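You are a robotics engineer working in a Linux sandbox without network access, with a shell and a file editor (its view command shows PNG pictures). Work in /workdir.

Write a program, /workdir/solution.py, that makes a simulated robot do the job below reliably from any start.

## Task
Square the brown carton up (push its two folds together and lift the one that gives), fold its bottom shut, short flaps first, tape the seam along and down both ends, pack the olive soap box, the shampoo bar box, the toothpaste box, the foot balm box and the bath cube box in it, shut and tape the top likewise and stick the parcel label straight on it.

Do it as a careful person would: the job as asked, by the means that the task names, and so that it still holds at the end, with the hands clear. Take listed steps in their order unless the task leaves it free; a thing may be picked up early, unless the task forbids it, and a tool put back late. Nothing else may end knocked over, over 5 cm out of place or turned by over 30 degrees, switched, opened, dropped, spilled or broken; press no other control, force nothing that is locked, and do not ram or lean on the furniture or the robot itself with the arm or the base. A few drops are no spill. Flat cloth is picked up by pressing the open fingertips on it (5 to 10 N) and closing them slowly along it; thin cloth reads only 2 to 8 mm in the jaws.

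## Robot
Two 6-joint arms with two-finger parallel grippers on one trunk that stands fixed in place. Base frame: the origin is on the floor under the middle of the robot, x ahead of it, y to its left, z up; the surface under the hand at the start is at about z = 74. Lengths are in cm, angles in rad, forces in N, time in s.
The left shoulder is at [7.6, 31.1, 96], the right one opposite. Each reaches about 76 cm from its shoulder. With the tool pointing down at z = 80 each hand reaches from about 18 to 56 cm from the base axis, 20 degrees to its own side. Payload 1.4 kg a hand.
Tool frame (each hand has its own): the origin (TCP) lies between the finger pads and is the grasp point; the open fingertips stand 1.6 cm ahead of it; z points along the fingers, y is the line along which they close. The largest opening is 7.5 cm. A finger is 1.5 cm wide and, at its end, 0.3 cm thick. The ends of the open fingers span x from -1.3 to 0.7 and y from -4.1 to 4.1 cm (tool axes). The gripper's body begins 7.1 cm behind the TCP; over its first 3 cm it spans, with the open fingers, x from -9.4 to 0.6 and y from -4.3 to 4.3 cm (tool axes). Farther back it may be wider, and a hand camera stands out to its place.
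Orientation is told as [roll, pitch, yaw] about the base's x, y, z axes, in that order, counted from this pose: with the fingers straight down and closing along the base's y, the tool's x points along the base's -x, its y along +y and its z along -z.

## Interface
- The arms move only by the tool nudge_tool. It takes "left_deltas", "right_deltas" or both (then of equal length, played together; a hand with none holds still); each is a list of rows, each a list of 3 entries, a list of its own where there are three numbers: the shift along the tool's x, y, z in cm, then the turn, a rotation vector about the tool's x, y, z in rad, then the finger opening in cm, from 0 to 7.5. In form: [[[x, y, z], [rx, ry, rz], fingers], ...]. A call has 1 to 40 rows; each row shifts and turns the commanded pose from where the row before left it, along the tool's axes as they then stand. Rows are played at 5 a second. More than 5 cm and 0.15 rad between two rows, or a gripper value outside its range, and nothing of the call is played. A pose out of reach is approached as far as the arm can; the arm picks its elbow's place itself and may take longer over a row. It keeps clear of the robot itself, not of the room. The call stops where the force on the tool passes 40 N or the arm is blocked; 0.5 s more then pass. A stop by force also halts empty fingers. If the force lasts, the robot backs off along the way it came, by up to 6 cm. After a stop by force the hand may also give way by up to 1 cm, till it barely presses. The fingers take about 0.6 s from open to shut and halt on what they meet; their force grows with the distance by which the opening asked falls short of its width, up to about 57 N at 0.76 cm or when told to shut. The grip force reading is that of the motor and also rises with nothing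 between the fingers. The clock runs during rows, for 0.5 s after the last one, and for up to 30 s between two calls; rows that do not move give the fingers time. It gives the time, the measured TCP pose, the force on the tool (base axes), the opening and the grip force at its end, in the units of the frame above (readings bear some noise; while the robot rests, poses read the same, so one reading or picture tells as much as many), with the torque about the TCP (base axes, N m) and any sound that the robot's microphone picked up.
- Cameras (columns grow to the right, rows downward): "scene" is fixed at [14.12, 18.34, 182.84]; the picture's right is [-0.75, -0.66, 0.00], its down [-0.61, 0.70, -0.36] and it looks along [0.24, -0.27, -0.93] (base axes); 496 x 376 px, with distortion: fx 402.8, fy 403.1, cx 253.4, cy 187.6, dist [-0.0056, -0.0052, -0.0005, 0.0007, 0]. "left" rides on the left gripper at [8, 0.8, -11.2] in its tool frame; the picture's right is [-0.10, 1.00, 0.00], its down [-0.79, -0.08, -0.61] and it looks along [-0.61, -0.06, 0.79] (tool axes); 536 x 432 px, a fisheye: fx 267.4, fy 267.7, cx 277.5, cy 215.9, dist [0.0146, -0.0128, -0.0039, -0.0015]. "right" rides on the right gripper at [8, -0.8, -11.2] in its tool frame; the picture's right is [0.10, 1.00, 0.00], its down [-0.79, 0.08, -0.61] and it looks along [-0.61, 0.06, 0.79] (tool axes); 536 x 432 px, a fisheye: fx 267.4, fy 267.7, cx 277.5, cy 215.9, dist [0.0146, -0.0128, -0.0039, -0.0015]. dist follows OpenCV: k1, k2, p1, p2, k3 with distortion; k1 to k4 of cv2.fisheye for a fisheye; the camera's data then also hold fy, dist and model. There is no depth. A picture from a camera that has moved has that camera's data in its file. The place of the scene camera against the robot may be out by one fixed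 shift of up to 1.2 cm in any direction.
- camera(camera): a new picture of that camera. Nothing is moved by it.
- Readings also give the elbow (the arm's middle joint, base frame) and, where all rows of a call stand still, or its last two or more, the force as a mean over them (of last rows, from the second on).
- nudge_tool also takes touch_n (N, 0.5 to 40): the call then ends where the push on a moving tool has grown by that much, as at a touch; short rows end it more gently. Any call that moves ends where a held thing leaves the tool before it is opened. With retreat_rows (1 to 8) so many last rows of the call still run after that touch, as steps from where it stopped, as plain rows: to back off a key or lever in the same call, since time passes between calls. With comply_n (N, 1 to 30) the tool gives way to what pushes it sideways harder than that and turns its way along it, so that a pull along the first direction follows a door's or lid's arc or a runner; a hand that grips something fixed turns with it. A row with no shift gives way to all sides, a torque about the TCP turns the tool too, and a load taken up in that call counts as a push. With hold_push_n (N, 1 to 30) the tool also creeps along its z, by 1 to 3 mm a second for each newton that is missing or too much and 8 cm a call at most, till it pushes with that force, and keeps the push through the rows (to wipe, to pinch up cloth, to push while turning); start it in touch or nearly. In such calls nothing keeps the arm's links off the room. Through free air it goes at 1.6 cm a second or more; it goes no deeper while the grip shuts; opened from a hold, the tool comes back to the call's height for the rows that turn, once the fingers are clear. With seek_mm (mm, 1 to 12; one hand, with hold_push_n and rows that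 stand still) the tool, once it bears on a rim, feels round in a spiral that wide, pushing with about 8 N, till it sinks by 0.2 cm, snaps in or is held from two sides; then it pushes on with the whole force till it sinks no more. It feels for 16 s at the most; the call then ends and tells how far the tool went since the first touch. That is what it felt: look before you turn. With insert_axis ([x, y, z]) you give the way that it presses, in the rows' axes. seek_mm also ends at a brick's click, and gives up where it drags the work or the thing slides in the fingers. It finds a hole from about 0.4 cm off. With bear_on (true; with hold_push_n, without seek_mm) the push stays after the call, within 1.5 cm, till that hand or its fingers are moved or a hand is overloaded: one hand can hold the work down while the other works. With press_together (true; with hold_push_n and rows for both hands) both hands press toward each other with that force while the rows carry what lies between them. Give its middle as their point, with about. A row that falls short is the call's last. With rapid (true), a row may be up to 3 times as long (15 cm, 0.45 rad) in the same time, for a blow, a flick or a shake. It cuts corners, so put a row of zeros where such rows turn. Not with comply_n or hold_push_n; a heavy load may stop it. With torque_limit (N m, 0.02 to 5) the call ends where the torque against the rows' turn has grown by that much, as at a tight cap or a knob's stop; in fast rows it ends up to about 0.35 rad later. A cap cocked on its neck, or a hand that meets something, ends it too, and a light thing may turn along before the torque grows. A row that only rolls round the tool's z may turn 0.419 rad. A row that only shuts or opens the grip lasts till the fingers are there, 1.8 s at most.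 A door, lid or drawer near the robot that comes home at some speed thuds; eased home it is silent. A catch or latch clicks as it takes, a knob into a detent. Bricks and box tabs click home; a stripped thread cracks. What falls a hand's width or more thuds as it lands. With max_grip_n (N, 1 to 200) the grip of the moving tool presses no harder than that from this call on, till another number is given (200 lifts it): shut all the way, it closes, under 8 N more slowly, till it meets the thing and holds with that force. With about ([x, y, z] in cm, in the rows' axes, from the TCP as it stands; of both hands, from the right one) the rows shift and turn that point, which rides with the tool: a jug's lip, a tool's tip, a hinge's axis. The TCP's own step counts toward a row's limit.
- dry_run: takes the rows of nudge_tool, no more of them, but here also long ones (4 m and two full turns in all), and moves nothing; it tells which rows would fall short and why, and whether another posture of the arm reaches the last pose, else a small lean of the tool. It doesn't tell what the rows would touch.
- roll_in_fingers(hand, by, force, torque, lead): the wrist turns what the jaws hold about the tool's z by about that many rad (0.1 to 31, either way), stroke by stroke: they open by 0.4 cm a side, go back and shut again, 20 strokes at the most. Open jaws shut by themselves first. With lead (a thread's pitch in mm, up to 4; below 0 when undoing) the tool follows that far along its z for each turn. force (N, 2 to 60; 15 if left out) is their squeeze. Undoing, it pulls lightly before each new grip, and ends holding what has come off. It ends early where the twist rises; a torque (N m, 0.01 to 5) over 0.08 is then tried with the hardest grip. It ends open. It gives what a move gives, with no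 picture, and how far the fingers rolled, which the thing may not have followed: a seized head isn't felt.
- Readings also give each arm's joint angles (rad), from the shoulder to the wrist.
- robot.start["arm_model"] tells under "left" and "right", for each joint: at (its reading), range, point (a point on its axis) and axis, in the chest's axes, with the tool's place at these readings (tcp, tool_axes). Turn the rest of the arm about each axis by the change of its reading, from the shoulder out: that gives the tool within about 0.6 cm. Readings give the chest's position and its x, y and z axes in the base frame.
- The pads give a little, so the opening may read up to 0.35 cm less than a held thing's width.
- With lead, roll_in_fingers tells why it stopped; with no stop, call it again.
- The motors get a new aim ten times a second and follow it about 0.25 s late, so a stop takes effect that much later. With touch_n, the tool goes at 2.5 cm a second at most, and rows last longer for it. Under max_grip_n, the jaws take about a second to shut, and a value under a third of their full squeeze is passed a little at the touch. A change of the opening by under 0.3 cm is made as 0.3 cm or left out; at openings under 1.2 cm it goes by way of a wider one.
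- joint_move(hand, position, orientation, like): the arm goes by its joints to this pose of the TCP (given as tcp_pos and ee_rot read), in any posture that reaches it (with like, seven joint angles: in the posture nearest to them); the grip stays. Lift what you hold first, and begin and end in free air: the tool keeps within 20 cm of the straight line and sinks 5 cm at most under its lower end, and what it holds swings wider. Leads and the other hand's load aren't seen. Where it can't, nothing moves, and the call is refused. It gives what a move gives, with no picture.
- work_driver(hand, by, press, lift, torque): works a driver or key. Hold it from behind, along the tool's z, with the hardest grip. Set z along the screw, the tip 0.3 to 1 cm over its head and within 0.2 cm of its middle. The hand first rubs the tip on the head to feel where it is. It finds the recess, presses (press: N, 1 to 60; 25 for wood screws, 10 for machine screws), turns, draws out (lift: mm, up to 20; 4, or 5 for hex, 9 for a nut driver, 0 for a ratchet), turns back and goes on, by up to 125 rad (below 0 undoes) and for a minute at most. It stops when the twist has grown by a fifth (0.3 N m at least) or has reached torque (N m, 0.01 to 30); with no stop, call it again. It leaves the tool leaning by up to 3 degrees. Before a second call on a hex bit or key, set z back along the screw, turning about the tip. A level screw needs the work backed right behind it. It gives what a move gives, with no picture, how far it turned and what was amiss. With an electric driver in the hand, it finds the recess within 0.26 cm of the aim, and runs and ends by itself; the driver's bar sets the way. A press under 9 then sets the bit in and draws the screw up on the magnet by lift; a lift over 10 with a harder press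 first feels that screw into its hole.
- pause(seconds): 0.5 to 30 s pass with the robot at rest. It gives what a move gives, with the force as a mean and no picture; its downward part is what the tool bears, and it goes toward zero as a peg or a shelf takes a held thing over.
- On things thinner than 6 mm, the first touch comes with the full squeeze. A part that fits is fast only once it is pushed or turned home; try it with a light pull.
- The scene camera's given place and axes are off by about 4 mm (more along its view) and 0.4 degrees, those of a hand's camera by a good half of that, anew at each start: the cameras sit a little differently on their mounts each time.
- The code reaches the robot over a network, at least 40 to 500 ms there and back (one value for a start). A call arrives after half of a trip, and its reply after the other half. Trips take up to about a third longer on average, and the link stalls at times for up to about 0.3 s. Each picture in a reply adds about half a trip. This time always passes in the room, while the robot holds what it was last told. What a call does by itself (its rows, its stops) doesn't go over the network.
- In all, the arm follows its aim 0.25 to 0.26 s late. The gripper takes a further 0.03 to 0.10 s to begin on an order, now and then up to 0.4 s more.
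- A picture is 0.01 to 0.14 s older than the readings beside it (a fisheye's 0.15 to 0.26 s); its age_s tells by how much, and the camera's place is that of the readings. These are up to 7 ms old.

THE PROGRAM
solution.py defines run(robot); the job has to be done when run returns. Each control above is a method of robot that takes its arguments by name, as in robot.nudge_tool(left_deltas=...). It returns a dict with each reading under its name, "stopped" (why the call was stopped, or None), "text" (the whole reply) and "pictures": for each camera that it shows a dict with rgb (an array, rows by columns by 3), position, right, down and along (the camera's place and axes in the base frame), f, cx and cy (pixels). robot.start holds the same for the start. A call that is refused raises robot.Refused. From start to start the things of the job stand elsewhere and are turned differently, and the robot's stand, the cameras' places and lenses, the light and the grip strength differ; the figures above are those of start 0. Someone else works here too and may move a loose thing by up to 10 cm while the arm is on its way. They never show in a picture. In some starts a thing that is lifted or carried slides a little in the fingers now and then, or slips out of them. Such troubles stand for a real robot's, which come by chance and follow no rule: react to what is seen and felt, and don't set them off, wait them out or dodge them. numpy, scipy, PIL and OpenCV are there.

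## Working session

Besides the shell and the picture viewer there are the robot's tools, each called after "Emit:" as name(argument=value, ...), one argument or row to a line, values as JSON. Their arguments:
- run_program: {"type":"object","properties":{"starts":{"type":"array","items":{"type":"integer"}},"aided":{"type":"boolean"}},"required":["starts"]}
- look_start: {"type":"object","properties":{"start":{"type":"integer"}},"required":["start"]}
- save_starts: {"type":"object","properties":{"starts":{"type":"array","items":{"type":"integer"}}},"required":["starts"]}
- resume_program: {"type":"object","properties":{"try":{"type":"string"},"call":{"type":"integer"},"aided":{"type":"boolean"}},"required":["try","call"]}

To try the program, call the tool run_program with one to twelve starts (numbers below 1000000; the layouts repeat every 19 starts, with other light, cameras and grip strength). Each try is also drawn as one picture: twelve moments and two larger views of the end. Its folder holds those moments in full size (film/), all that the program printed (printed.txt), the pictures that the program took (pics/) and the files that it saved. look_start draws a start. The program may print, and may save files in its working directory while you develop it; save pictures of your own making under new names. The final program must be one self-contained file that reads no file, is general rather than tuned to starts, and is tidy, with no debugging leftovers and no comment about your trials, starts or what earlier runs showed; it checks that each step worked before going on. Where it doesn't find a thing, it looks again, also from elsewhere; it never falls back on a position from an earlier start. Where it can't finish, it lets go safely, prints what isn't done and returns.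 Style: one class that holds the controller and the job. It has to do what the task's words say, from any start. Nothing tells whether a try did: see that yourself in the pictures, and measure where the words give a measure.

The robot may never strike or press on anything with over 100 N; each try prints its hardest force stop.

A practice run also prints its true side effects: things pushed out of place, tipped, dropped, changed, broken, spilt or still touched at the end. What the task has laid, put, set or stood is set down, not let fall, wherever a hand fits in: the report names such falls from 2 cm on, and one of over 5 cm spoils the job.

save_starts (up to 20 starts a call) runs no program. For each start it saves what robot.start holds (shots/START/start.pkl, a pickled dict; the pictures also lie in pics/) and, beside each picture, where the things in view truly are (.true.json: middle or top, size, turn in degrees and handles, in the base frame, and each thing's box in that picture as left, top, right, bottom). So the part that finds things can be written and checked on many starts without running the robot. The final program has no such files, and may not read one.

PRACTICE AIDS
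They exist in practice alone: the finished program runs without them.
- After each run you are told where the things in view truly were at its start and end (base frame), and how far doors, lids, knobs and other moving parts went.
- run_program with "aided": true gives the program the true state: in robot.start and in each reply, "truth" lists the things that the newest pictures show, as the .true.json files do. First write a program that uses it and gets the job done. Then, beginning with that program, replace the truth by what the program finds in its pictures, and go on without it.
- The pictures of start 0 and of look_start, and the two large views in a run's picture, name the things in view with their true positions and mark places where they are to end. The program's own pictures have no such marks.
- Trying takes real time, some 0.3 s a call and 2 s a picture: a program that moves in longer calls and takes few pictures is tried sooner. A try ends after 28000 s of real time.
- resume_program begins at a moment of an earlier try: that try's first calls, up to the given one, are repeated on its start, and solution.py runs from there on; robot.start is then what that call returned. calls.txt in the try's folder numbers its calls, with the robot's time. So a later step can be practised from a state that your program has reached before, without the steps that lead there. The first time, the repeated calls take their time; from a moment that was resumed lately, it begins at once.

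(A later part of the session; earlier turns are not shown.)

```bash
cd /workdir; cat src/c_motion.py src/d_see.py
```

```text
class CartonPacker:
    """The controller of the two arms, and the job."""

    def __init__(self, robot):
        self.robot = robot
        self.last = robot.start
        self.random = np.random.default_rng(1)
        self.held = {hand: None for hand in SIDE}
        self.offsets = {hand: np.zeros(6) for hand in SIDE}  # true less read joint angles
        self.scene_error = np.zeros(3)  # the shift and turn that put the scene camera's things where they are
        self.aim, self.sent = {}, {}
        for hand in SIDE:
            self.take_up(hand, float(self.last[hand + "_finger_gap"]))
        self.blocks = {"robot": [Block(np.array([0.0, 0.0, 80.0]), np.eye(3), np.array([15.0, 40.0, 10.0])),
                                 Block(np.array([-7.0, 0.0, 140.0]), np.eye(3), np.array([5.0, 5.0, 50.0]))]}
        self.start_job()

    # ---------------------------------------------------------------- moving the arms

    def read_joints(self, hand):
        R = Rotation.from_euler("xyz", self.last[hand + "_ee_rot"]).as_matrix() @ TOOL_DOWN
        return inverse_kinematics(hand, np.array(self.last[hand + "_tcp_pos"], float), R)[0]

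    def pose(self, hand):
        """The tool's pose, as far as it is known."""
        return chain(hand, self.read_joints(hand) + self.offsets[hand])[2:]

    def point(self, hand, at=TIP):
        p, R = self.pose(hand)
        return p + R @ at

    def opening(self, hand):
        return float(self.last[hand + "_finger_gap"])

    def take_up(self, hand, gap):
        """Go on from where the hand stands."""
        self.aim[hand] = Aim(*self.pose(hand), gap, np.zeros(3), TIP)
        self.sent[hand] = self.command(hand, self.aim[hand])

    def command(self, hand, aim):
        """The pose to ask for, so that the soft joints give the aim under its push and the held weight."""
        load, q, torque = self.held[hand], inverse_kinematics(hand, aim.p, aim.R)[0], np.zeros(6)
        if aim.push is not None and np.any(aim.push):
            torque += joint_torques(hand, q, aim.p + aim.R @ (TIP if aim.at is None else aim.at), aim.push)
        if load:
            torque += joint_torques(hand, q, aim.p + aim.R @ load.centre, load.weight * UP)
        if torque.any():
            torque *= min(1.0, MOST_LEAD / max(np.linalg.norm(chain(hand, q + torque / STIFFNESS)[2] - aim.p), 1.0))
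        return chain(hand, q + torque / STIFFNESS - self.offsets[hand])[2:]

    def felt(self, hand, at=TIP):
        """The force that the tool puts on things at its point `at`, from how far the joints have given."""
        p, R = self.pose(hand)
        q = inverse_kinematics(hand, p, R)[0]
        torque = (inverse_kinematics(hand, *self.sent[hand])[0] - self.read_joints(hand)) * STIFFNESS
        load = self.held[hand]
        if load:
            torque -= joint_torques(hand, q, p + R @ load.centre, load.weight * UP)
        trust = 1 / np.array([50.0, 50.0, 50.0, 8.0, 8.0, 8.0])
        levers = joint_torques(hand, q, p + R @ at, np.eye(3))
        return np.linalg.lstsq(levers * trust[:, None], torque * trust, rcond=None)[0]

    def completed(self, hand, path):
        """The path from the present aim on, with what each aim leaves open filled in."""
        full = [self.aim[hand]]
        for aim in [path] if isinstance(path, Aim) else path:
            before = full[-1]
            full.append(Aim(before.p if aim.p is None else np.asarray(aim.p, float),
                            before.R if aim.R is None else aim.R,
                            before.gap if aim.gap is None else aim.gap,
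                            np.zeros(3) if aim.push is None else np.asarray(aim.push, float),
                            before.at if aim.at is None else aim.at))
        return full

    @staticmethod
    def between(a, b, t):
        R = blended(a.R, b.R, t)
        point = (1 - t) * (a.p + a.R @ b.at) + t * (b.p + b.R @ b.at)
        return Aim(point - R @ b.at, R, b.gap, (1 - t) * a.push + t * b.push, b.at)

    def move(self, left=None, right=None, step=3.0, turn=0.11, rest=0, **options):
        """Takes one hand or both through their aims, leg by leg together."""
        paths = {hand: self.completed(hand, path) for hand, path in (("left", left), ("right", right))
                 if path is not None}
        legs = max(len(path) for path in paths.values()) - 1
        counts = np.ones(legs, int)
        for hand, path in paths.items():
            path += [path[-1]] * (legs + 1 - len(path))
            poses = [self.sent[hand]] + [self.command(hand, aim) for aim in path[1:]]
            for k, (a, b) in enumerate(zip(poses, poses[1:])):
                size = max(np.linalg.norm(b[0] - a[0]) / step, np.linalg.norm(rotvec(a[1].T @ b[1])) / turn)
                counts[k] = max(counts[k], int(np.ceil(size - 1e-6)))
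        rows = {}
        for hand, path in paths.items():
            aims = [self.between(a, b, (k + 1) / n) for a, b, n in zip(path, path[1:], counts) for k in range(n)]
            rows[hand] = [(aim, self.command(hand, aim)) for aim in aims + [aims[-1]] * rest]
            p, R = (np.array([pose[k] for _, pose in rows[hand]]) for k in (0, 1))
            if inverse_kinematics(hand, p, R)[1].min() < -0.005 or self.joints_at(hand, aims)[:, 2].min() < 0.25:
                raise Trouble(f"the {hand} arm does not reach far enough")
        for first in range(0, int(counts.sum()) + rest, 40):
            if self.play({hand: r[first:first + 40] for hand, r in rows.items()}, options):
                return False
        return True

    def play(self, rows, options):
        """One call of the robot. Tells whether it ended early."""
        deltas = {}
        for hand, steps in rows.items():
            p, R = self.sent[hand]
            deltas[hand + "_deltas"] = []
            for aim, (next_p, next_R) in steps:
                shift, twist = R.T @ (next_p - p), rotvec(R.T @ next_R)
                shift *= min(1.0, 4.95 / max(np.linalg.norm(shift), 1e-9))
                twist *= min(1.0, 0.149 / max(np.linalg.norm(twist), 1e-9))
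                deltas[hand + "_deltas"].append([shift.tolist(), twist.tolist(), float(aim.gap)])
                p, R = p + R @ shift, R @ Rotation.from_rotvec(twist).as_matrix()
            self.aim[hand], self.sent[hand] = steps[-1][0], (p, R)
        self.last = self.robot.nudge_tool(**deltas, **options)
        short = "out of reach" in self.last["text"]
        if short or self.last["stopped"]:
            for hand in rows:
                self.take_up(hand, self.aim[hand].gap)
        if short:
            raise Trouble("a move fell short: " + re.search(r".*out of reach.*", self.last["text"]).group())
        return bool(self.last["stopped"])

    def wait(self, seconds):
        self.last = self.robot.pause(seconds=seconds)

    def fingers(self, hand, gap, rest=3, **options):
        self.move(**{hand: self.aim[hand]._replace(gap=gap)}, rest=rest, **options)

    def shifted(self, hand, by, gap=None):
        """The present aim, shifted and without its push."""
        return Aim(self.aim[hand].p + by, self.aim[hand].R, gap)

    # ---------------------------------------------------------------- keeping clear of things

    def tool_balls(self, hand, gap=None):
        load = self.held[hand]
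        if load:
            return np.vstack([hand_balls(self.opening(hand)), load.balls])
        return hand_balls(self.aim[hand].gap if gap is None else gap)

    def joints(self, hand):
        return inverse_kinematics(hand, self.aim[hand].p, self.aim[hand].R)[0]

    @staticmethod
    def joints_at(hand, aims):
        return inverse_kinematics(hand, np.array([aim.p for aim in aims]), np.array([aim.R for aim in aims]))[0]

    def arms_apart(self, hand, q, other_q, gap=None, other_gap=None):
        mine, my_radii = arm_balls(hand, q, self.tool_balls(hand, gap))
        its, its_radii = arm_balls(OTHER[hand], other_q, self.tool_balls(OTHER[hand], other_gap))
        squares = (dot(mine, mine)[..., :, None] + dot(its, its)[..., None, :]
                   - 2 * mine @ np.swapaxes(its, -1, -2))
        return (np.sqrt(np.maximum(squares, 0)) - my_radii[:, None] - its_radii).min((-1, -2)) - 1.5

    def clearance(self, hand, q, gap=None, ignore=()):
        """The least distance of the arm at these joint angles from the table, the things and the robot."""
        centres, radii = arm_balls(hand, q, self.tool_balls(hand, gap))
        distance = np.full(centres.shape[:-1], 99.0) if "table" in ignore else centres[..., 2] - TABLE
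        for name, blocks in self.blocks.items():
            if name not in ignore:
                for block in blocks:
                    distance = np.minimum(distance, block_distance(block, centres))
        least = (distance - radii).min(-1)
        own = np.linalg.norm(centres[..., 13:, None, :] - centres[..., None, :8, :], axis=-1)
        least = np.minimum(least, (own - radii[13:, None] - radii[:8]).min((-1, -2)) + 1.0)
        if "arm" not in ignore:
            least = np.minimum(least, self.arms_apart(hand, q, self.joints(OTHER[hand]), gap))
        return least

    def rate(self, hand, aims, ignore=(), gap=None):
        """How well the arm reaches all these aims (rad), and how clear it keeps there (cm)."""
        p, R = np.array([aim.p for aim in aims]), np.array([aim.R for aim in aims])
        q = inverse_kinematics(hand, p, R)[0]
        reach = min(leeway(q - self.offsets[hand]).min(), 4 * (q[:, 2].min() - 0.25))
        if len(q) > 1 and np.abs(np.diff(q[:, 3:], axis=0)).max() > 2.0:
            reach = -1.0
        if reach < 0.02:
            return reach, -99.0
        if any(aim.push is not None for aim in aims):
            poses = [self.command(hand, aim) for aim in aims]
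            reach = min(reach, inverse_kinematics(hand, *(np.array(x) for x in zip(*poses)))[1].min())
        return reach, self.clearance(hand, q, aims[0].gap if gap is None else gap, ignore).min()

    def ranked(self, hand, plan, options, ignore=(), need=0.3, enough=2.5, count=1):
        """The options whose aims, as `plan` gives them, cost least, are well reached and keep clear."""
        found = []
        for cost, option in options:
            if len(found) == count and -cost <= found[-1][0]:
                break
            aims = plan(hand, *option)
            reach, clear = self.rate(hand, aims, ignore)
            if reach > 0.03 and clear >= need:
                found.append((-cost - 4 * max(0.25 - reach, 0) - 0.5 * max(enough - clear, 0), option, aims))
                found = sorted(found, key=lambda f: -f[0])[:count]
        return found

    def choose(self, hands, plan, options, what, **rules):
        """The best hand and option."""
        found = [(score, hand, option) for hand in hands
                 for score, option, _ in self.ranked(hand, plan, options, **rules)]
        if not found:
            raise NoWay(f"there is no way to {what}")
        print("   choose", what, re.sub(r"np.float64.([-0-9]+(.[0-9]{1,2})?)[0-9]*.", r"\1", str(found)))  #dbg
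        return max(found, key=lambda f: f[0])[1:]

    def choose_pair(self, plan, options, what, ignore=(), count=12, **rules):
        """An option for each hand, such that the arms keep apart while they go through them together."""
        options = options if isinstance(options, dict) else dict.fromkeys(SIDE, options)
        found = {hand: [(score, option, self.joints_at(hand, aims), aims[0].gap) for score, option, aims in
                        self.ranked(hand, plan, options[hand], (*ignore, "arm"), count=count, **rules)] for hand in SIDE}
        best, best_score = None, -np.inf
        for left, right in itertools.product(found["left"], found["right"]):
            if left[0] + right[0] > best_score:
                apart = self.arms_apart("left", left[2], right[2], left[3], right[3]).min()
                score = left[0] + right[0] - 0.5 * max(2.0 - apart, 0)
                if apart > 0 and score > best_score:
                    best, best_score = {"left": left[1], "right": right[1]}, score
        if not best:
            raise NoWay(f"there is no way to {what}")
        print("   pair", what, round(best_score, 2), best, [F(self.rate(h, plan(h, *best[h]), (*ignore, "arm")), 2) for h in SIDE])  #dbg
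        return best

    def route(self, hand, goal, gap, ignore):
        """Joint angles of a free way from where the arm is to the goal."""
        start = self.joints(hand)
        at_ends = self.clearance(hand, np.array([start, goal]), gap, ignore)

        def line(a, b):
            return np.linspace(a, b, int(np.abs(b - a).max() / 0.04) + 2)

        def free(a, b):
            q = line(a, b)
            off = np.abs(q[:, None] - np.array([start, goal])).max(-1)
            need = np.minimum(3.0, (at_ends - 0.3 + 4 * off).min(-1))
            return bool(np.all(self.clearance(hand, q, gap, ignore) >= need))

        if free(start, goal):
            return line(start, goal)
        low = np.maximum(LIMITS[:, 0] + self.offsets[hand] + 0.05, [-1.6, -0.9, 0.3, -9, 0.3, -9])
        high = np.minimum(LIMITS[:, 1] + self.offsets[hand] - 0.05, [1.3, 1.2, 2.4, 9, 2.8, 9])
        trees = [[(start, None)], [(goal, None)]]
        for k in range(1500):
            tree, facing = trees[k % 2], trees[1 - k % 2]
            target = self.random.uniform(low, high)
            if k % 4 < 2:
                near = tree[self.random.integers(len(tree))][0]
                target = np.clip(near + self.random.normal([0, -0.25, -0.1, 0.1, 0, 0], 0.25), low, high)
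            parent = min(tree, key=lambda node: np.linalg.norm(node[0] - target))
            q = parent[0] + (target - parent[0]) * min(1.0, 0.7 / np.linalg.norm(target - parent[0]))
            if not free(parent[0], q):
                continue
            tree.append((q, parent))
            across = min(facing, key=lambda node: np.linalg.norm(node[0] - q))
            if free(q, across[0]):
                halves = []
                for node in (tree[-1], across)[::1 if k % 2 == 0 else -1]:
                    halves.append([])
                    while node:
                        halves[-1].append(node[0])
                        node = node[1]
                way = np.vstack([line(a, b)[:-1] for a, b in itertools.pairwise(halves[0][::-1] + halves[1])] + [goal])
                for _ in range(30):
                    a, b = sorted(self.random.integers(len(way), size=2))
                    if b > a + 2 and free(way[a], way[b]):
                        way = np.vstack([way[:a], line(way[a], way[b]), way[b + 1:]])
                return way
        raise Trouble(f"the {hand} arm finds no free way")

    def paced(self, hand, way, count=None):
        """So many joint angles along a way that the tool goes evenly, a row each."""
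        p, R = chain(hand, way)[2:]
        turns = np.linalg.norm(rotvec(np.swapaxes(R[:-1], 1, 2) @ R[1:]), axis=1)
        sizes = np.maximum.reduce([np.linalg.norm(np.diff(p, axis=0), axis=1) / 3.8, turns / 0.125,
< truncated lines 279-285 >
...and or both through free air to their aims."""
        aims = {hand: self.completed(hand, aim)[-1] for hand, aim in (("left", left), ("right", right))
                if aim is not None}
        goals = {}
        for hand, aim in aims.items():
            goals[hand] = inverse_kinematics(hand, aim.p, aim.R)[0]
            if leeway(goals[hand] - self.offsets[hand]) < 0 or goals[hand][2] < 0.25:
                raise Trouble(f"the {hand} arm does not reach far enough")
        gaps = {hand: max(aim.gap, self.aim[hand].gap) for hand, aim in aims.items()}
        both = len(aims) == 2
        ways = {hand: self.route(hand, goals[hand], gaps[hand], tuple(ignore) + ("arm",) * both) for hand in aims}
        count = max(len(self.paced(hand, way)) for hand, way in ways.items())
        ways = {hand: self.paced(hand, way, count) for hand, way in ways.items()}
        if both:
            apart = self.arms_apart("left", ways["left"], ways["right"])
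            if apart.min() < min(3.0, apart[0] - 0.3, apart[-1] - 0.3):
                order = sorted(aims, key=lambda h: -self.arms_apart(h, goals[h], self.joints(OTHER[h])))
                for hand in order:
                    self.travel(**{hand: aims[hand]}, ignore=ignore, rest=rest)
                return
        paths = {hand: [Aim(p, R, aims[hand].gap, None, np.zeros(3)) for p, R in zip(*chain(hand, way)[2:])]
                 for hand, way in ways.items()}
        if not self.move(**paths, step=4.9, turn=0.148, rest=rest):
            raise Trouble("an arm met something on its way")

    def park(self, *hands):
        away = [hand for hand in hands or SIDE if np.abs(self.joints(hand) - PARKED).max() > 0.1]
        if away:
            self.travel(**{hand: Aim(*chain(hand, PARKED)[2:]) for hand in away})

    # ---------------------------------------------------------------- seeing

    def look(self, camera):
        """A new picture, with the camera where it is known to be."""
        picture = self.robot.camera(camera=camera)["pictures"][camera]
        balls = []
        for hand in SIDE:
            tool = self.tool_balls(hand, self.opening(hand))
            centres, radii = arm_balls(hand, self.read_joints(hand) + self.offsets[hand],
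                                       tool[tool[:, 0] < 1] if hand == camera else tool)
            balls.append(np.column_stack([centres, radii + (0.25 if hand == camera else 1.5)]))
        view = developed(picture, np.vstack(balls))
        if camera == "scene":
            turn, shift = self.scene_shift(self.scene_error)
        else:
            (read_p, read_R), (p, R) = chain(camera, self.read_joints(camera))[2:], self.pose(camera)
            turn, shift = R @ read_R.T, p - R @ read_R.T @ read_p
        return view._replace(position=turn @ view.position + shift, R=turn @ view.R)

    @staticmethod
    def scene_shift(error):
        turn, middle = turned(UP, error[2]), 45 * AHEAD
        return turn, middle - turn @ middle + [*error[:2], 0]

    def screens(self, *but):
        """What may hide a thing or be taken for it."""
        names = ("feeder", "leaflet", "gun", "toothpaste box", "walls", "short flaps", "long flaps")
        return [PLATE] + [block for name in names if name not in but for block in self.blocks.get(name, ())]

    def set_pose(self, name, pose):
        self.poses[name] = np.array(pose, float)
        if name == "flat":
            u = heading(pose[2])
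            self.note(on_table(Tube(np.array([*pose[:2], 0.0]), np.column_stack([u, UP, np.cross(u, UP)]), 2.0, False,
                                    (0, 0, 0, 0))))
        else:
            self.blocks[name] = moved(bulk_of(name), *pose)

    def refine(self, name, view, pose, wide=1.0):
        """Fits a thing's edges to a picture, from this pose on. Tells whether they lie on edges there."""
        parts = [("white", [SHEET])] if name == "leaflet" else looks_of(name)
        colours, blocks = zip(*((colour, block) for colour, blocks in parts for block in blocks))
        screens = self.screens(name, *(CARTON if name == "flat" else ()))
        for spread in wide * np.array([(0.5, 0.5, 5 / wide), (0.25, 0.25, 3 / wide)]):
            pose, _, support, count = fit_edges(lambda v: (view, moved(blocks, *v)), colours, pose, spread, screens, rounds=3)
        self.dbg_found(name, view, count, support, pose)  #dbg
        shown = min(in_sight(view, outline(moved(blocks, *pose)), [PLATE]).mean() for _, blocks in parts)
        if support < (0.4 if name == "leaflet" else 0.65) or shown < 0.25:
            return False
        if name in self.poses and name not in ("gun", "feeder"):
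            period = 90 if name in BOXES and BOXES[name][0] < 6 else 180
            pose[2] = self.poses[name][2] + wrapped(pose[2] - self.poses[name][2], period)
        self.set_pose(name, pose)
        return True

    def find(self, name, view, near=None, reach=16):
        """Looks for a thing on the table in a picture, all over or near a place. Tells whether it is there."""
        parts, screens = looks_of(name), self.screens(name, *(CARTON if name == "flat" else ()))
        yaws = {"gun": range(-120, 91, 10), "feeder": range(-90, 91, 10), "leaflet": range(-70, 71, 5),
                "flat": range(-175, 0, 5)}.get(name, range(0, 180, 10))
        askew = {"leaflet": 22, "feeder": 75}.get(name, 180)
        middle, reach = ((45, -10), 64) if near is None else (near, reach)
        score, *pose = search(view, parts, np.array(middle, float), reach, yaws, screens, askew)
        if np.hypot(*np.subtract(pose[:2], middle)) > 2:
            score, *pose = search(view, parts, np.array(pose[:2]), 5, yaws, screens, askew)
        self.score = score  #dbg
        if name == "leaflet":
            return score > 0.15 and self.refine(name, view, pose, 4.0)
        return score > 0.28 and self.refine(name, view, pose)

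    def confirm(self, name, camera):
        """Takes a last look at a thing before the hand goes for it."""
        before, view = self.poses[name], self.look(camera)
        if not (self.refine(name, view, before, 1.6) or self.find(name, view, before[:2], 12)):
            raise Trouble(f"the {name} is not where it was")
        if np.linalg.norm((self.poses[name] - before) * [1, 1, 0.1]) > 2.5:
            raise Trouble(f"the {name} has been moved")

    def locate(self, name, view=None):
        """Finds a thing with the scene camera, or else with the hands' cameras."""
        if view is None:
            self.park()
            view = self.look("scene")
        if name in self.poses and self.find(name, view, self.poses[name][:2], 12) or self.find(name, view):
            return
        spots = [(38, -55), (55, -48), (20, -55), (60, -30), (42, -10), (24, 5), (62, 0), (28, 28), (55, 25), (42, 45)]
        likely = self.poses.get(name, (40, 35) if name in BOXES else (40, -50))[:2]
        for spot in sorted(spots, key=lambda spot: np.hypot(*np.subtract(spot, likely))):
            hand = "left" if spot[1] > 0 else "right"
            if self.look_at(hand, np.array([*spot, TABLE]), 34) and self.find(name, self.look(hand), spot, 22):
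                return
        raise Trouble(f"the {name} is not to be seen")

    def look_at(self, hand, target, far, spins=range(0, 360, 30)):
        """Brings a hand's camera over a point. Tells whether there is a way to."""
        def plan(_, *posture):
            R = tilted(*posture, unit((target - SHOULDERS[hand]) * [1, 1, 0]))
            line = R @ np.array([-0.42, 0.0, 0.91])
            return [fingertip(target - far * line, R, 7.5, None, CAMERA)] if line[2] < -0.6 else None

        options = choices(graded(spins), graded(range(-30, 61, 15), 10, 100), graded((-25, 0, 25), 0, 100))
        found = self.ranked(hand, plan, [o for o in options if plan(hand, *o[1])], need=2.0, enough=4.0)
        if found:
            self.travel(**{hand: found[0][2][0]}, rest=2)
        return bool(found)

    def survey(self):
        """Finds all things, and how the arms and the scene camera are out."""
        self.park()
        view = self.look("scene")
        names = ("leaflet", "feeder", "gun", "flat", *BOXES)
        missing = [name for name in names if not self.find(name, view)]
        if "flat" in missing:
            self.locate("flat", view)
        self.calibrate([name for name in names if name not in missing and name != "leaflet"])
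        view = self.look("scene")
        for name in names[1:]:
            self.locate(name, view)
        self.table = table_outline(view, [pose[:2] for pose in self.poses.values()])
        grid = np.array([(x, y, TABLE + 1.5) for x in range(22, 63, 3) for y in range(-5, 56, 3)])
        self.spots = grid[in_sight(view, grid, [PLATE])]
        self.site_shift = np.clip((np.linalg.norm(self.poses.get("leaflet", [70, 0])[:2]) - 70) / 3, -2.0, 3.5)

    def calibrate(self, names):
        """Looks at the things from several postures with each hand, and works out the offsets of its joints."""
        parts = [(colour, block) for name in names if name != "flat" for colour, blocks in looks_of(name)
                 for block in moved(blocks, *self.poses[name])] + [("card", block) for block in panels(self.carton)]
        colours, blocks = zip(*parts)
        sightings, errors = [], np.zeros(15)

        def misses(values):
            turn, shift = self.scene_shift(values[12:])
            out = [values / np.array([0.045] * 12 + [0.8, 0.8, 0.4])]
            for hand, offsets in zip(SIDE, values[:12].reshape(2, 6)):
                out.append((chain(hand, WORKING + offsets)[2] - chain(hand, WORKING)[2]) / 0.5)
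            for hand, q, seen_p, seen_R, weight in sightings:
                p, R = chain(hand, q + values[:12].reshape(2, 6)[list(SIDE).index(hand)])[2:]
                miss = weight @ [*p - turn @ seen_p - shift, *np.degrees(rotvec(R @ (turn @ seen_R).T))]
                out.append(miss / (1 + miss @ miss / 16) ** 0.4)
            return np.concatenate(out)

        for hand in SIDE:
            middle = np.array([*self.carton.centre[:2], TABLE]) + 7 * SIDE[hand] * np.array([0, 1, 0])
            for spins, aside, far in (((180,), (0, 0), 28), ((90, 105, 120), (5, 6), 25), ((75, 90, 105), (-4, -4), 31),
                                      ((180, 165, 195), (6, 10), 24), ((270, 255, 240), (3, -3), 27),
                                      ((240, 225, 210), (-5, 8), 31)):
                if not self.look_at(hand, middle + [aside[0], aside[1] * SIDE[hand], 0], far, spins):
                    continue
                view, (p, R), (turn, shift) = self.look(hand), self.pose(hand), self.scene_shift(errors[12:])

                def model(values):
                    twist = turn.T @ cv2.Rodrigues(np.radians(values[3:]))[0]
                    tcp = (p + values[:3] - shift) @ turn
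                    balls = np.column_stack([tcp + (view.balls[:, :3] - p) @ twist.T, view.balls[:, 3]])
                    return view._replace(position=tcp + twist @ (view.position - p), R=twist @ view.R, balls=balls), blocks

                fit = fit_edges(model, colours, np.zeros(6), [1.0] * 3 + [3.5] * 3, [PLATE], folds=0.3, rounds=7)
                print("   calibrate", hand, F(fit.values), F(fit.support, 2), fit.count)  #dbg
                if fit.support > 0.6 and fit.count > 80:
                    spread = fit.covariance + np.diag([0.12] * 3 + [0.25] * 3) ** 2
                    sightings.append((hand, self.read_joints(hand), (p + fit.values[:3] - shift) @ turn,
                                      turn.T @ cv2.Rodrigues(np.radians(fit.values[3:]))[0] @ R,
                                      np.linalg.inv(np.linalg.cholesky(spread))))
                    errors = least_squares(misses, errors).x
                    self.offsets, self.scene_error = dict(zip(SIDE, errors[:12].reshape(2, 6))), errors[12:]
                    for each in SIDE:
                        self.aim[each] = Aim(*self.pose(each), self.aim[each].gap, np.zeros(3), TIP)
            self.park(hand)
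        print("   offsets", F(np.degrees(errors[:12])), "scene", F(errors[12:], 2), "misses", F(np.linalg.norm(misses(errors)[21:].reshape(-1, 6), axis=1)))  #dbg

    def see_carton(self, *others, flaps=12.0):
        """Finds the carton about where and as it is taken to be, or else as one of these other shapes."""
        view, expected = self.look("scene"), self.carton
        screens = self.screens(*CARTON, "toothpaste box")
        evidence = card_evidence(view, screens + [b for name in BOXES for b in self.blocks.get(name, ())])
        _, tube, fit = self.fit_carton(view, evidence, screens, [expected], range(-12, 13, 4), 6, flaps)
        first = self.carton_agrees(view, evidence, tube)
        if first < 0.9 or fit.support < 0.7:
            found = [self.fit_carton(view, evidence, screens, [shape], range(-90, 90, 6), 25, flaps)
                     for shape in (expected, *others)]
            _, tube, fit = max(found, key=lambda f: f[0])
        self.dbg_carton(view, expected, tube, fit, first, self.carton_agrees(view, evidence, tube))  #dbg
        if self.carton_agrees(view, evidence, tube) < 0.8:
            raise Trouble("the carton is not in a shape that can be made out")
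        self.note(tube)
        return tube

    @staticmethod
    def carton_agrees(view, evidence, tube):
        """The share of the carton's picture, as seen or as modelled, in which the two agree."""
        mask = shadow_of(view, panels(tube)) > 0
        regions = ndimage.label(ndimage.binary_opening(evidence > 0.1))[0]
        seen = np.isin(regions, regions[mask]) & (regions > 0)
        mask &= evidence != 0
        return (mask & seen).sum() / max((mask | seen).sum(), 1)

    @staticmethod
    def fit_carton(view, evidence, screens, shapes, turns, reach, flaps):
        """The best fit of the carton's shapes, turned by any of these angles and shifted by up to `reach`."""
        def changed(tube, x=0.0, y=0.0, turn=0.0, shear=0.0, *bends):
            return on_table(tube._replace(centre=tube.centre + [x, y, 0], R=turned(UP, turn) @ tube.R, shear=tube.shear + shear,
                                          flaps=tuple(np.add(tube.flaps, bends or 0))))

        loose = not shapes[0].shut and max(shapes[0].flaps) < 60
        shears = [s for s in range(-24, 25, 8) if 0 < shapes[0].shear + s < 140] if loose else [0]
        _, tube = max((match_carton(view, evidence, changed(shape, 0, 0, turn, shear), reach)
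                       for shape in shapes for turn in turns for shear in shears), key=lambda found: found[0])
        for scale in (1.0, 0.5):
            spread = scale * np.array([0.6, 0.6, 3.0, 5.0 if loose else 2.5 - 2.4 * tube.shut, *[flaps] * 4])
            fit = fit_edges(lambda v: (view, panels(changed(tube, *v))), ["card"] * 12, np.zeros(8), spread, screens, rounds=3)
            tube = changed(tube, *fit.values)
        return float((evidence * shadow_of(view, panels(tube))).sum()), tube, fit
```

```bash
cd /workdir; cat src/e_job.py src/y_job.py src/i_gun.py
```

```text
    # ---------------------------------------------------------------- squaring and turning the carton

    def start_job(self):
        self.carton = self.table = self.spots = self.gun_home = None
        self.poses, self.site_shift, self.packed = {}, 0.0, []
        self.carrying = dict.fromkeys(SIDE)

    def site(self, name):
        """The place and yaw for a step, farther out where the table begins farther out."""
        x, y, yaw = SITES[name]
        return np.array([x + self.site_shift, y]), yaw

    def is_at(self, name, cm=2.5, degrees=7):
        place, yaw = self.site(name)
        return (np.linalg.norm(self.carton.centre[:2] - place) < cm
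                and abs(wrapped(bearing(self.carton.R[:, 0]) - yaw, 180)) < degrees)

    def note(self, tube):
        """Takes the carton to be there and in that shape."""
        self.carton, parts = tube, panels(tube)
        spread = (corners(parts) - tube.centre) @ tube.R
        low, high = spread.min(0), spread.max(0)
        self.blocks.update({"carton": [Block(tube.centre + tube.R @ (low + high) / 2, tube.R, (high - low) / 2)],
                            "walls": parts[:8], "short flaps": parts[8::2], "long flaps": parts[9::2]})

    def square_up(self):
        """Pushes the two folds together, lifts the right one and bends the walls up."""
        flat = self.carton
        u = flat.R[:, 0]
        v = np.cross(UP, u)
        fold = {hand: np.array([*(flat.centre - 19.5 * side * u)[:2], TABLE]) for hand, side in SIDE.items()}

        def prop(out, z=0.0, push=None, lean=30):
            return fingertip(fold["left"] - out * u + z * UP, leaning(u, lean, -v), 0.0, push)

        def lifter(out, z, push=None, lean=18):
            return fingertip(fold["right"] + out * u + z * UP, leaning(-u, lean, -v), 0.0, push)

        def arc(angle, press, drive=3.0, radius=16.1):
            spoke = turned(v, -angle) @ u
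            return lifter(radius * spoke @ u - 16.1, 0.3 + radius * spoke[2], drive * np.cross(spoke, v) - press * spoke)

        def bend(*steps):
            aims = [arc(*step) for step in steps]
            self.move(left=[prop(0, 0, max(-aim.push @ u, 2) * u - 1.5 * UP, np.interp(step[0], [55, 85], [30, 39]))
                            for step, aim in zip(steps, aims)], right=aims, step=1.5)

        def span():
            return np.linalg.norm(self.point("left") - self.point("right"))

        self.travel(left=prop(2.5, 4), right=lifter(2.5, 4))
        for height, lean, force in ((0.72, 18, 24), (0.3, -12, 27), (0.85, 18, 27), (0.55, 18, 30), (0.0, -12, 30)):
            self.move(left=[prop(2.3, 0.5), prop(2.3, 0, -2 * UP)],
                      right=[lifter(2.3, 0.5, None, lean), lifter(2.3, 0, -2 * UP, lean)], step=1.5)
            z = self.point("right")[2] - TABLE + height
            asked = z + 0.5
            for _ in range(3 if height else 0):
                self.move(right=lifter(2.3, asked, None, lean))
                error = self.point("right")[2] - TABLE - z
                if abs(error) < 0.08:
                    break
                asked -= error
            self.move(left=[prop(0, 0, -1.5 * UP), prop(0, 0, 6 * u - 1.5 * UP)],
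                      right=[lifter(0, z, None, lean), lifter(0, z, -6 * u, lean)], step=0.8)
            apart = span()
            for hand in SIDE:
                fold[hand] += (self.point(hand) - fold[hand]) @ u * u
            self.move(left=[prop(0, 0, f * u - 1.5 * UP) for f in (12, force)],
                      right=[lifter(-0.2, z + h, -f * unit(39 * u + h * UP), lean) for f, h in ((12, 2), (force, 3.5))],
                      step=1.5, rest=2)
            self.dbg("pop")  #dbg
            bend((25, 16, 1.5), (40, 10, 2.5))
            print("   span", F([apart, span()]))  #dbg
            if span() < apart - 1.2:
                break
            self.move(left=[prop(0, 0, 8 * u), prop(0, 0, 4 * u), prop(2, 1)],
                      right=[lifter(-0.3, 4, -8 * u), lifter(0, 0.6, -4 * u), lifter(2, 1.5)], step=1.5)
        else:
            raise Trouble("the carton does not open")
        bend((55, 8), (70, 8), (82, 8), (94, 8))
        self.wait(5)
        self.dbg("up")  #dbg
        bend((80, 4, 1.5), (65, 2, 0.5), (50, 0, 0), (40, 0, 0, 17.5))
        self.move(left=[prop(2, 0.5), prop(5, 6)], right=self.shifted("right", 4 * u + 3 * UP))
        centre = (fold["left"] + fold["right"]) / 2 + WIDE * (np.cos(np.radians(44)) - 1) * u
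        self.note(on_table(flat._replace(centre=centre, shear=44.0)))

    def stand_up(self, place, yaw):
        """Takes the lying carton by the upper flap that is next to be shut, and stands it with that flap on top."""
        start = self.carton
        upper = 1 if start.R[2, 1] > 0 else 3
        crease, out = side_of(start, upper)
        axis = start.R[:, 2]
        hinge = np.cross(axis, UP)
        pivot = np.array([*start.centre[:2], TABLE]) + ((corners(panels(start)) - start.centre) @ axis).min() * axis

        def carried(tilt, t=0.0, lift=0.0, swing=0.0):
            raised = pivot + turned(hinge, tilt) @ (start.centre - pivot)
            R = turned(UP, t * swing) @ turned(hinge, tilt + (90 - tilt) * t) @ start.R
            return on_table(start._replace(centre=(1 - t) * raised + t * np.array([*place[:2], 0.0]), R=R), lift)

        ways = {}

        def plan(hand, along, sweep, bend, side, swing):
            spot = crease + along * hinge + 5.7 * axis
            R = frame(turned(out, sweep) @ -axis, side * hinge)
            if (bend, swing) not in ways:
                ways[bend, swing] = [carried(share * bend) for share in (0, 0, 0.35, 0.7)]
                ways[bend, swing] += [carried(bend, t, lift, swing) for t, lift in
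                                      (*((t, 1.6) for t in np.linspace(0.15, 1, 6)), (1, -0.2))]
            gaps = [7.5, *(0.6 + 4 * np.tan(np.radians(share * bend)) for share in (1, 0.65)), *[0.0] * 8]
            aims = [Aim(tube.centre + tube.R @ start.R.T @ (spot - start.centre),
                        turned(hinge, bend) @ R if k < 4 else tube.R @ start.R.T @ R, gap)
                    for k, (tube, gap) in enumerate(zip(ways[bend, swing], gaps))]
            return [aims[0]._replace(p=spot - 6 * aims[0].R[:, 2]), *aims, Aim(aims[-1].p + 4.5 * UP, aims[-1].R, 3.0)]

        swing = wrapped(yaw - bearing(start.R[:, 0]), 180)
        options = choices(graded((-7, -3.5, 0, 3.5, 7), (start.centre - crease) @ hinge, 10),
                          graded(range(-45, 46, 15), 0, 60), graded((10, 20, 30, 40, 50), 10, 40), graded((1, -1)),
                          graded((swing, swing - np.copysign(180, swing)), 0, 200))
        hand, option = self.choose(SIDE, plan, options, "stand the carton up", ignore=CARTON)
        aims = plan(hand, *option)
        self.travel(**{hand: aims[0]})
        self.move(**{hand: aims[1]}, step=2.0)
        self.move(**{hand: aims[2]}, rest=1, max_grip_n=200)
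        self.move(**{hand: aims[3:5]}, step=2.0)
        self.fingers(hand, 0.0, max_grip_n=30)
        self.dbg("gripped", hand)  #dbg
        self.move(**{hand: aims[5:-2]}, step=2.5, turn=0.09)
        self.dbg("turned", hand)  #dbg
        self.move(**{hand: aims[-2]}, step=0.8)
        self.dbg("down", hand)  #dbg
        self.fingers(hand, 3.0)
        self.move(**{hand: aims[-1]}, step=2.0)
        self.note(carried(0, 1, 0, option[-1]))

    def ends(self, tube, first=0):
        """Which of two facing sides of the carton each hand is to work on."""
        leftmost = max((first, first + 2), key=lambda k: side_of(tube, k)[0][1])
        return {"left": leftmost, "right": (leftmost + 2) % 4}

    def lead_by_flaps(self, short, *legs):
        """Takes the standing carton by two facing flaps through stages, and rests after each leg but the last."""
        start, stages = self.carton, [tube for leg in legs for tube in leg]
        sides = self.ends(stages[len(stages) // 2 - 1], 0 if short else 1)

        def plan(hand, side, sweep, bend, offset):
            def grasp(tube, gap, back=0.0):
                crease, (out, along, up) = side_of(tube, sides[hand])[0], flap_of(tube, sides[hand], -bend).R.T
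                R = turned(along, 1.4 * back * (bend > 0)) @ turned(out, sweep) @ frame(-up, side * along)
                return Aim(crease + offset * along + 5.8 * up - bend * 0.1 * (gap > 0) * out + back * UP, R, gap)

            return [grasp(start, 4.5, 4.8), grasp(start, 4.5), *(grasp(tube, 0.0) for tube in stages),
                    grasp(stages[-1], 3.2), grasp(stages[-1], 3.2, 4.8)]

        options = choices(graded((1, -1)), graded(range(-50, 51, 10), 0, 60), graded((0, 5, 10, 15), 0, 20),
                          graded((0,) if short else (-7, -3.5, 0, 3.5, 7), 0, 30))
        chosen = self.choose_pair(plan, options, "take the carton by its flaps", CARTON)
        aims = {hand: iter(plan(hand, *chosen[hand])) for hand in SIDE}

        def following(count):
            return {hand: list(itertools.islice(aims[hand], count)) for hand in SIDE}

        self.travel(**following(1))
        self.move(**following(1), step=2.0)
        self.move(**{hand: self.aim[hand]._replace(gap=0.0) for hand in SIDE}, rest=4, max_grip_n=45)
        self.dbg("gripped", *SIDE)  #dbg
        for leg in legs:
            self.move(**following(len(leg)), step=2.0, turn=0.08)
            self.dbg("led", *SIDE)  #dbg
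            if leg is not legs[-1]:
                self.wait(10)
        self.move(**following(1), rest=2)
        self.move(**following(1), step=2.0)
        self.note(stages[-1])

    def on_the_way(self, place, yaw, t, shear):
        """The standing carton, so far on its way to a place."""
        start = self.carton
        return start._replace(centre=(1 - t) * start.centre + t * np.array([*place, start.centre[2]]), shear=shear,
                              R=turned(UP, t * wrapped(yaw - bearing(start.R[:, 0]), 180)) @ start.R)

    def shear_square(self, place, yaw):
        """Bends the standing carton past square, so that it stays square, and sets it there."""
        shear = self.carton.shear
        most = 138 if shear < 90 else 65
        past = [self.on_the_way(place, yaw - 0.35 * (angle - 90), 1, angle) for angle in np.linspace(90, most, 3)]
        self.lead_by_flaps(True, [self.on_the_way(place, yaw, 0.5, (shear + 90) / 2), *past], past[1::-1])

    def swing_round(self, place, yaw):
        self.lead_by_flaps(False, [self.on_the_way(place, yaw, t, 90.0) for t in (0.25, 0.5, 0.75, 1)])

    def tip_over(self, shift):
        """Lays the standing carton on its side: the left hand pushes, the right one stops its foot and lets it down."""
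        _, d, n = self.seam()
        start = self.carton._replace(R=self.carton.R * [1, -1, -1], shut=True, flaps=(0, 0, 0, 0))
        half, height = WIDE + CARD, 2 * HINGE[1] + FLAP + CARD / 2
        foot = np.array([*start.centre[:2], TABLE]) + (shift - half) * n

        def tipped(angle):
            turn = turned(d, -angle)
            return start._replace(centre=foot + turn @ (start.centre + shift * n - foot), R=turn @ start.R)

        def stop(hand, spin, lean, sweep):
            R = tilted(spin, lean, sweep, n)
            return [fingertip(foot + along * n + z * UP, R, 0.0)
                    for along, z in ((-shift - 3.5, 4.0), (-shift - 2, 1.6), (-0.3, 1.6), (-4, 3.0))]

        def tip(hand, option, angle, off=0.0):
            spot = ((2 * half + 0.3 + off) * n + (height - 2.0) * UP if hand == "left" else
                    (2 * half - 4.5) * n + (height + 1.8 + off) * UP)
            return fingertip(foot + turned(d, -angle) @ spot, tilted(*option, -SIDE[hand] * n), 0.0)

        def plan(hand, *option):
            return [tip(hand, option, angle, 1.5) for angle in
                    ((0, 20, 35, 50, 50, 50) if hand == "left" else (20, 20, 35, 50, 70, 90))]

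        options = choices(graded(range(0, 360, 30)), graded(range(20, 71, 10), 50, 80), graded(range(-45, 46, 15), 0, 90))
        self.blocks["walls"] = [panels(tipped(17))[k] for k in range(12)]
        stopping = stop("right", *self.choose(["right"], lambda *o: stop(*o)[2:], options, "stop the carton's foot",
                                              ignore=("carton", "short flaps", "long flaps"), need=-0.5, enough=0.5)[1])
        self.note(self.carton)
        chosen = self.choose_pair(plan, options, "tip the carton", CARTON, count=20)

        def both(*angles):
            return {hand: [tip(hand, chosen[hand], angle) for angle in angles] for hand in SIDE}

        self.travel(left=tip("left", chosen["left"], 0, 3.0), right=stopping[0])
        self.move(right=stopping[1:3], step=1.2)
        self.dbg("slid", "right")  #dbg
        self.move(left=both(0, 7, 14, 19)["left"], step=1.0)
        self.dbg("tilted", *SIDE)  #dbg
        self.note(tipped(19))
        self.move(right=stopping[3], step=2.0)
        self.travel(right=tip("right", chosen["right"], 19, 2.0), ignore=("carton",))
        self.move(**both(*range(22, 51, 7)), step=1.2)
        self.dbg("over", *SIDE)  #dbg
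        self.move(right=both(58, 66, 74, 82, 90)["right"], step=1.2)
        self.dbg("down", *SIDE)  #dbg
        self.move(left=self.shifted("left", 4 * UP + 2 * n), right=tip("right", chosen["right"], 88, 4.0))
        self.note(on_table(tipped(90)))

    # ---------------------------------------------------------------- the job

    def withdraw(self):
        """Sets down what the hands carry, lets go of all else and takes the hands away."""
        for hand in SIDE:
            self.take_up(hand, self.aim[hand].gap)
            if self.carrying[hand] and self.opening(hand) < 1.2 and self.carrying[hand][0] != "label":
                self.held[hand] = self.carrying[hand] = None
        for hand in SIDE:
            if not self.carrying[hand] and np.abs(self.joints(hand) - PARKED).max() > 0.1:
                self.fingers(hand, 7.5 if self.opening(hand) > 1.2 else 3.0)
                back = [self.shifted(hand, by) for by in (2 * UP - 4 * self.aim[hand].R[:, 2], 5 * UP)]
                back = [aim for aim in back if self.rate(hand, [aim])[0] > 0.02]
                if back:
                    self.move(**{hand: back[0]}, step=1.5)
        for hand in SIDE:
            if self.carrying[hand] and self.carrying[hand][0] == "gun":
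                self.lay_gun(self.poses["gun"])
            elif self.carrying[hand] and self.carrying[hand][0] in BOXES:
                self.put_aside(hand, self.carrying[hand][0])
        self.park()

    def look_over(self):
        """Finds the carton and the loose things anew."""
        self.park()
        view = self.look("scene")
        for name in ("gun", *BOXES):
            if name not in self.packed:
                self.locate(name, view)

    def make_room(self):
        self.ready_gun()
        self.clear_site(wait=True)
        self.place_flat()
        self.clear_site()

    def open_carton(self):
        """Squares the carton up and stands it on the site with its bottom flaps on top."""
        for _ in range(8):
            tube, (place, yaw) = self.carton, self.site("fold")
            if tube.R[2, 2] > 0.5:
                if abs(tube.shear - 90) < 4:
                    return
                self.shear_square(place, yaw)
            elif tube.shear > 22:
                self.stand_up(place, yaw + 12)
            else:
                self.place_flat()
                self.square_up()
            self.park()
            self.see_carton(tube)
        raise Trouble("the carton does not stay square")

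    def bring_to(self, name):
        for _ in range(3):
            if self.is_at(name):
                return
            tube = self.carton
            self.swing_round(*self.site(name))
            self.park()
            self.see_carton(tube)

    def fold_shut(self):
        """Folds the flaps at the upper end, the short ones first."""
        for more in (0, 5, 8):
            self.bring_to("fold")
            if self.carton.shut:
                self.shut_short_flaps(left=152 + more, right=108)
            else:
                self.shut_short_flaps(left=152 + more, right=152 + more)
            self.park()
            self.see_carton()
            self.bring_to("tape")
            self.shut_long_flaps()
            self.park()
            if min(self.see_carton(flaps=20).flaps[1::2]) > 30:
                return
        raise Trouble("the long flaps do not go down")

    # ---------------------------------------------------------------- the tape gun

    @staticmethod
    def gun_aim(centre, R, lean=18, side=1, gap=0.0):
        """The tool at the gun's handle, leaning toward its nose; for taping, with the camera on that side (1)."""
        hold = leaning(AHEAD, lean, side * AHEAD)
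        return Aim(centre + R @ GUN_GRIP, R @ hold, gap, None, hold.T @ (GUN_ROLLER - GUN_GRIP))

    def at_gun(self, pose, grip, *heights, gap=0.0):
        """The aims at and over the gun as it lies there."""
        return [self.gun_aim(np.array([*pose[:2], 76.9 + z]), turned(UP, pose[2]), *grip, gap) for z in heights]

    def take_gun(self, grip=(18, 1), lift=8):
        self.travel(right=self.at_gun(self.poses["gun"], grip, 8, gap=6.0), rest=2)
        self.confirm("gun", "right")
        if self.gun_home is None:
            self.gun_home = self.poses["gun"]
        self.move(right=self.at_gun(self.poses["gun"], grip, 4, 0, gap=6.0), step=2.0)
        self.fingers("right", 3.2, rest=1, max_grip_n=200)
        self.fingers("right", 0.0)
        self.dbg("gun", "right")  #dbg
        if abs(self.opening("right") - 2.2) > 0.4:
            raise Trouble("the tape gun's handle is not in the fingers")
        hold = self.gun_aim(np.zeros(3), np.eye(3), *grip)
        balls = np.column_stack([(GUN_BALLS[:, :3] - hold.p) @ hold.R, GUN_BALLS[:, 3]])
        self.held["right"] = Load(balls, (np.array([1.0, 0.0, -0.3]) - hold.p) @ hold.R, 4.5)
        self.carrying["right"] = "gun", grip
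        del self.blocks["gun"]
        self.move(right=self.at_gun(self.poses["gun"], grip, lift), step=2.0)

    def lay_gun(self, pose, lift=7):
        over, near, down = self.at_gun(pose, self.carrying["right"][1], lift, 1.5, 0)
        self.travel(right=over)
        self.move(right=near, step=2.0)
        self.move(right=down._replace(push=-5.5 * UP), step=0.5)
        self.held["right"] = self.carrying["right"] = None
        self.move(right=down)
        self.fingers("right", 6.0)
        self.set_pose("gun", pose)
        self.move(right=self.shifted("right", 8 * UP))
        self.dbg_thing("gun", pose)  #dbg

    def shift_gun(self, pose):
        """Lays the gun there, by whichever grip serves both places."""
        def plan(_, *grip):
            return [aim for place in (self.poses["gun"], pose) for aim in self.at_gun(place, grip, 8, 0, gap=6.0)]

        options = choices(graded((10, 20, 30, 40), 20, 40), graded((-1, 1)))
        self.take_gun(self.choose(["right"], plan, options, "move the tape gun", ignore=("gun", "table", *CARTON))[1], 4)
        self.lay_gun(pose, 4)

    def ready_gun(self):
        """Sees to it that the gun lies out of the way, and such that the hand can take it for taping."""
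        def plan(_, *pose):
            return self.at_gun(pose, (18, 1), 8, 0, gap=6.0)

        def fits(pose, slack):
            points = outline(moved(bulk_of("gun"), *pose)[::7], 4.0)
            return (self.rate("right", plan("right", *pose), ("gun", "table", *CARTON))[0] > 0.02 + 0.06 * slack
                    and block_distance(site, points).min() > 2 * slack and self.room(points, ("gun",)) > 3 * slack - 1
                    and (not slack or self.table_margin([pose[:2]]) > min(margin, 6)))

        home = self.poses["gun"]
        site = level_block(*self.site("flat")[0], TABLE, (36, 52, 20))
        margin = self.table_margin([home[:2]])
        if not fits(home, 0):
            options = choices(graded(range(-12, 13, 3), 0, 10), graded(range(-21, 10, 3), 0, 10), graded(range(0, 71, 5), 0, 40))
            pose = next((home + change for _, change in options if fits(home + change, 1)), None)
            if pose is None:
                raise Trouble("there is no room for the tape gun")
            self.shift_gun(pose)

    def return_gun(self):
        """Lays the gun back where it was."""
        for _ in range(3):
            self.locate("gun")
            off = self.poses["gun"] - self.gun_home
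            if np.hypot(*off[:2]) < 2.0 and abs(wrapped(off[2])) < 12:
                return
            self.shift_gun(self.gun_home)
        raise Trouble("the tape gun does not come to lie where it was")
```

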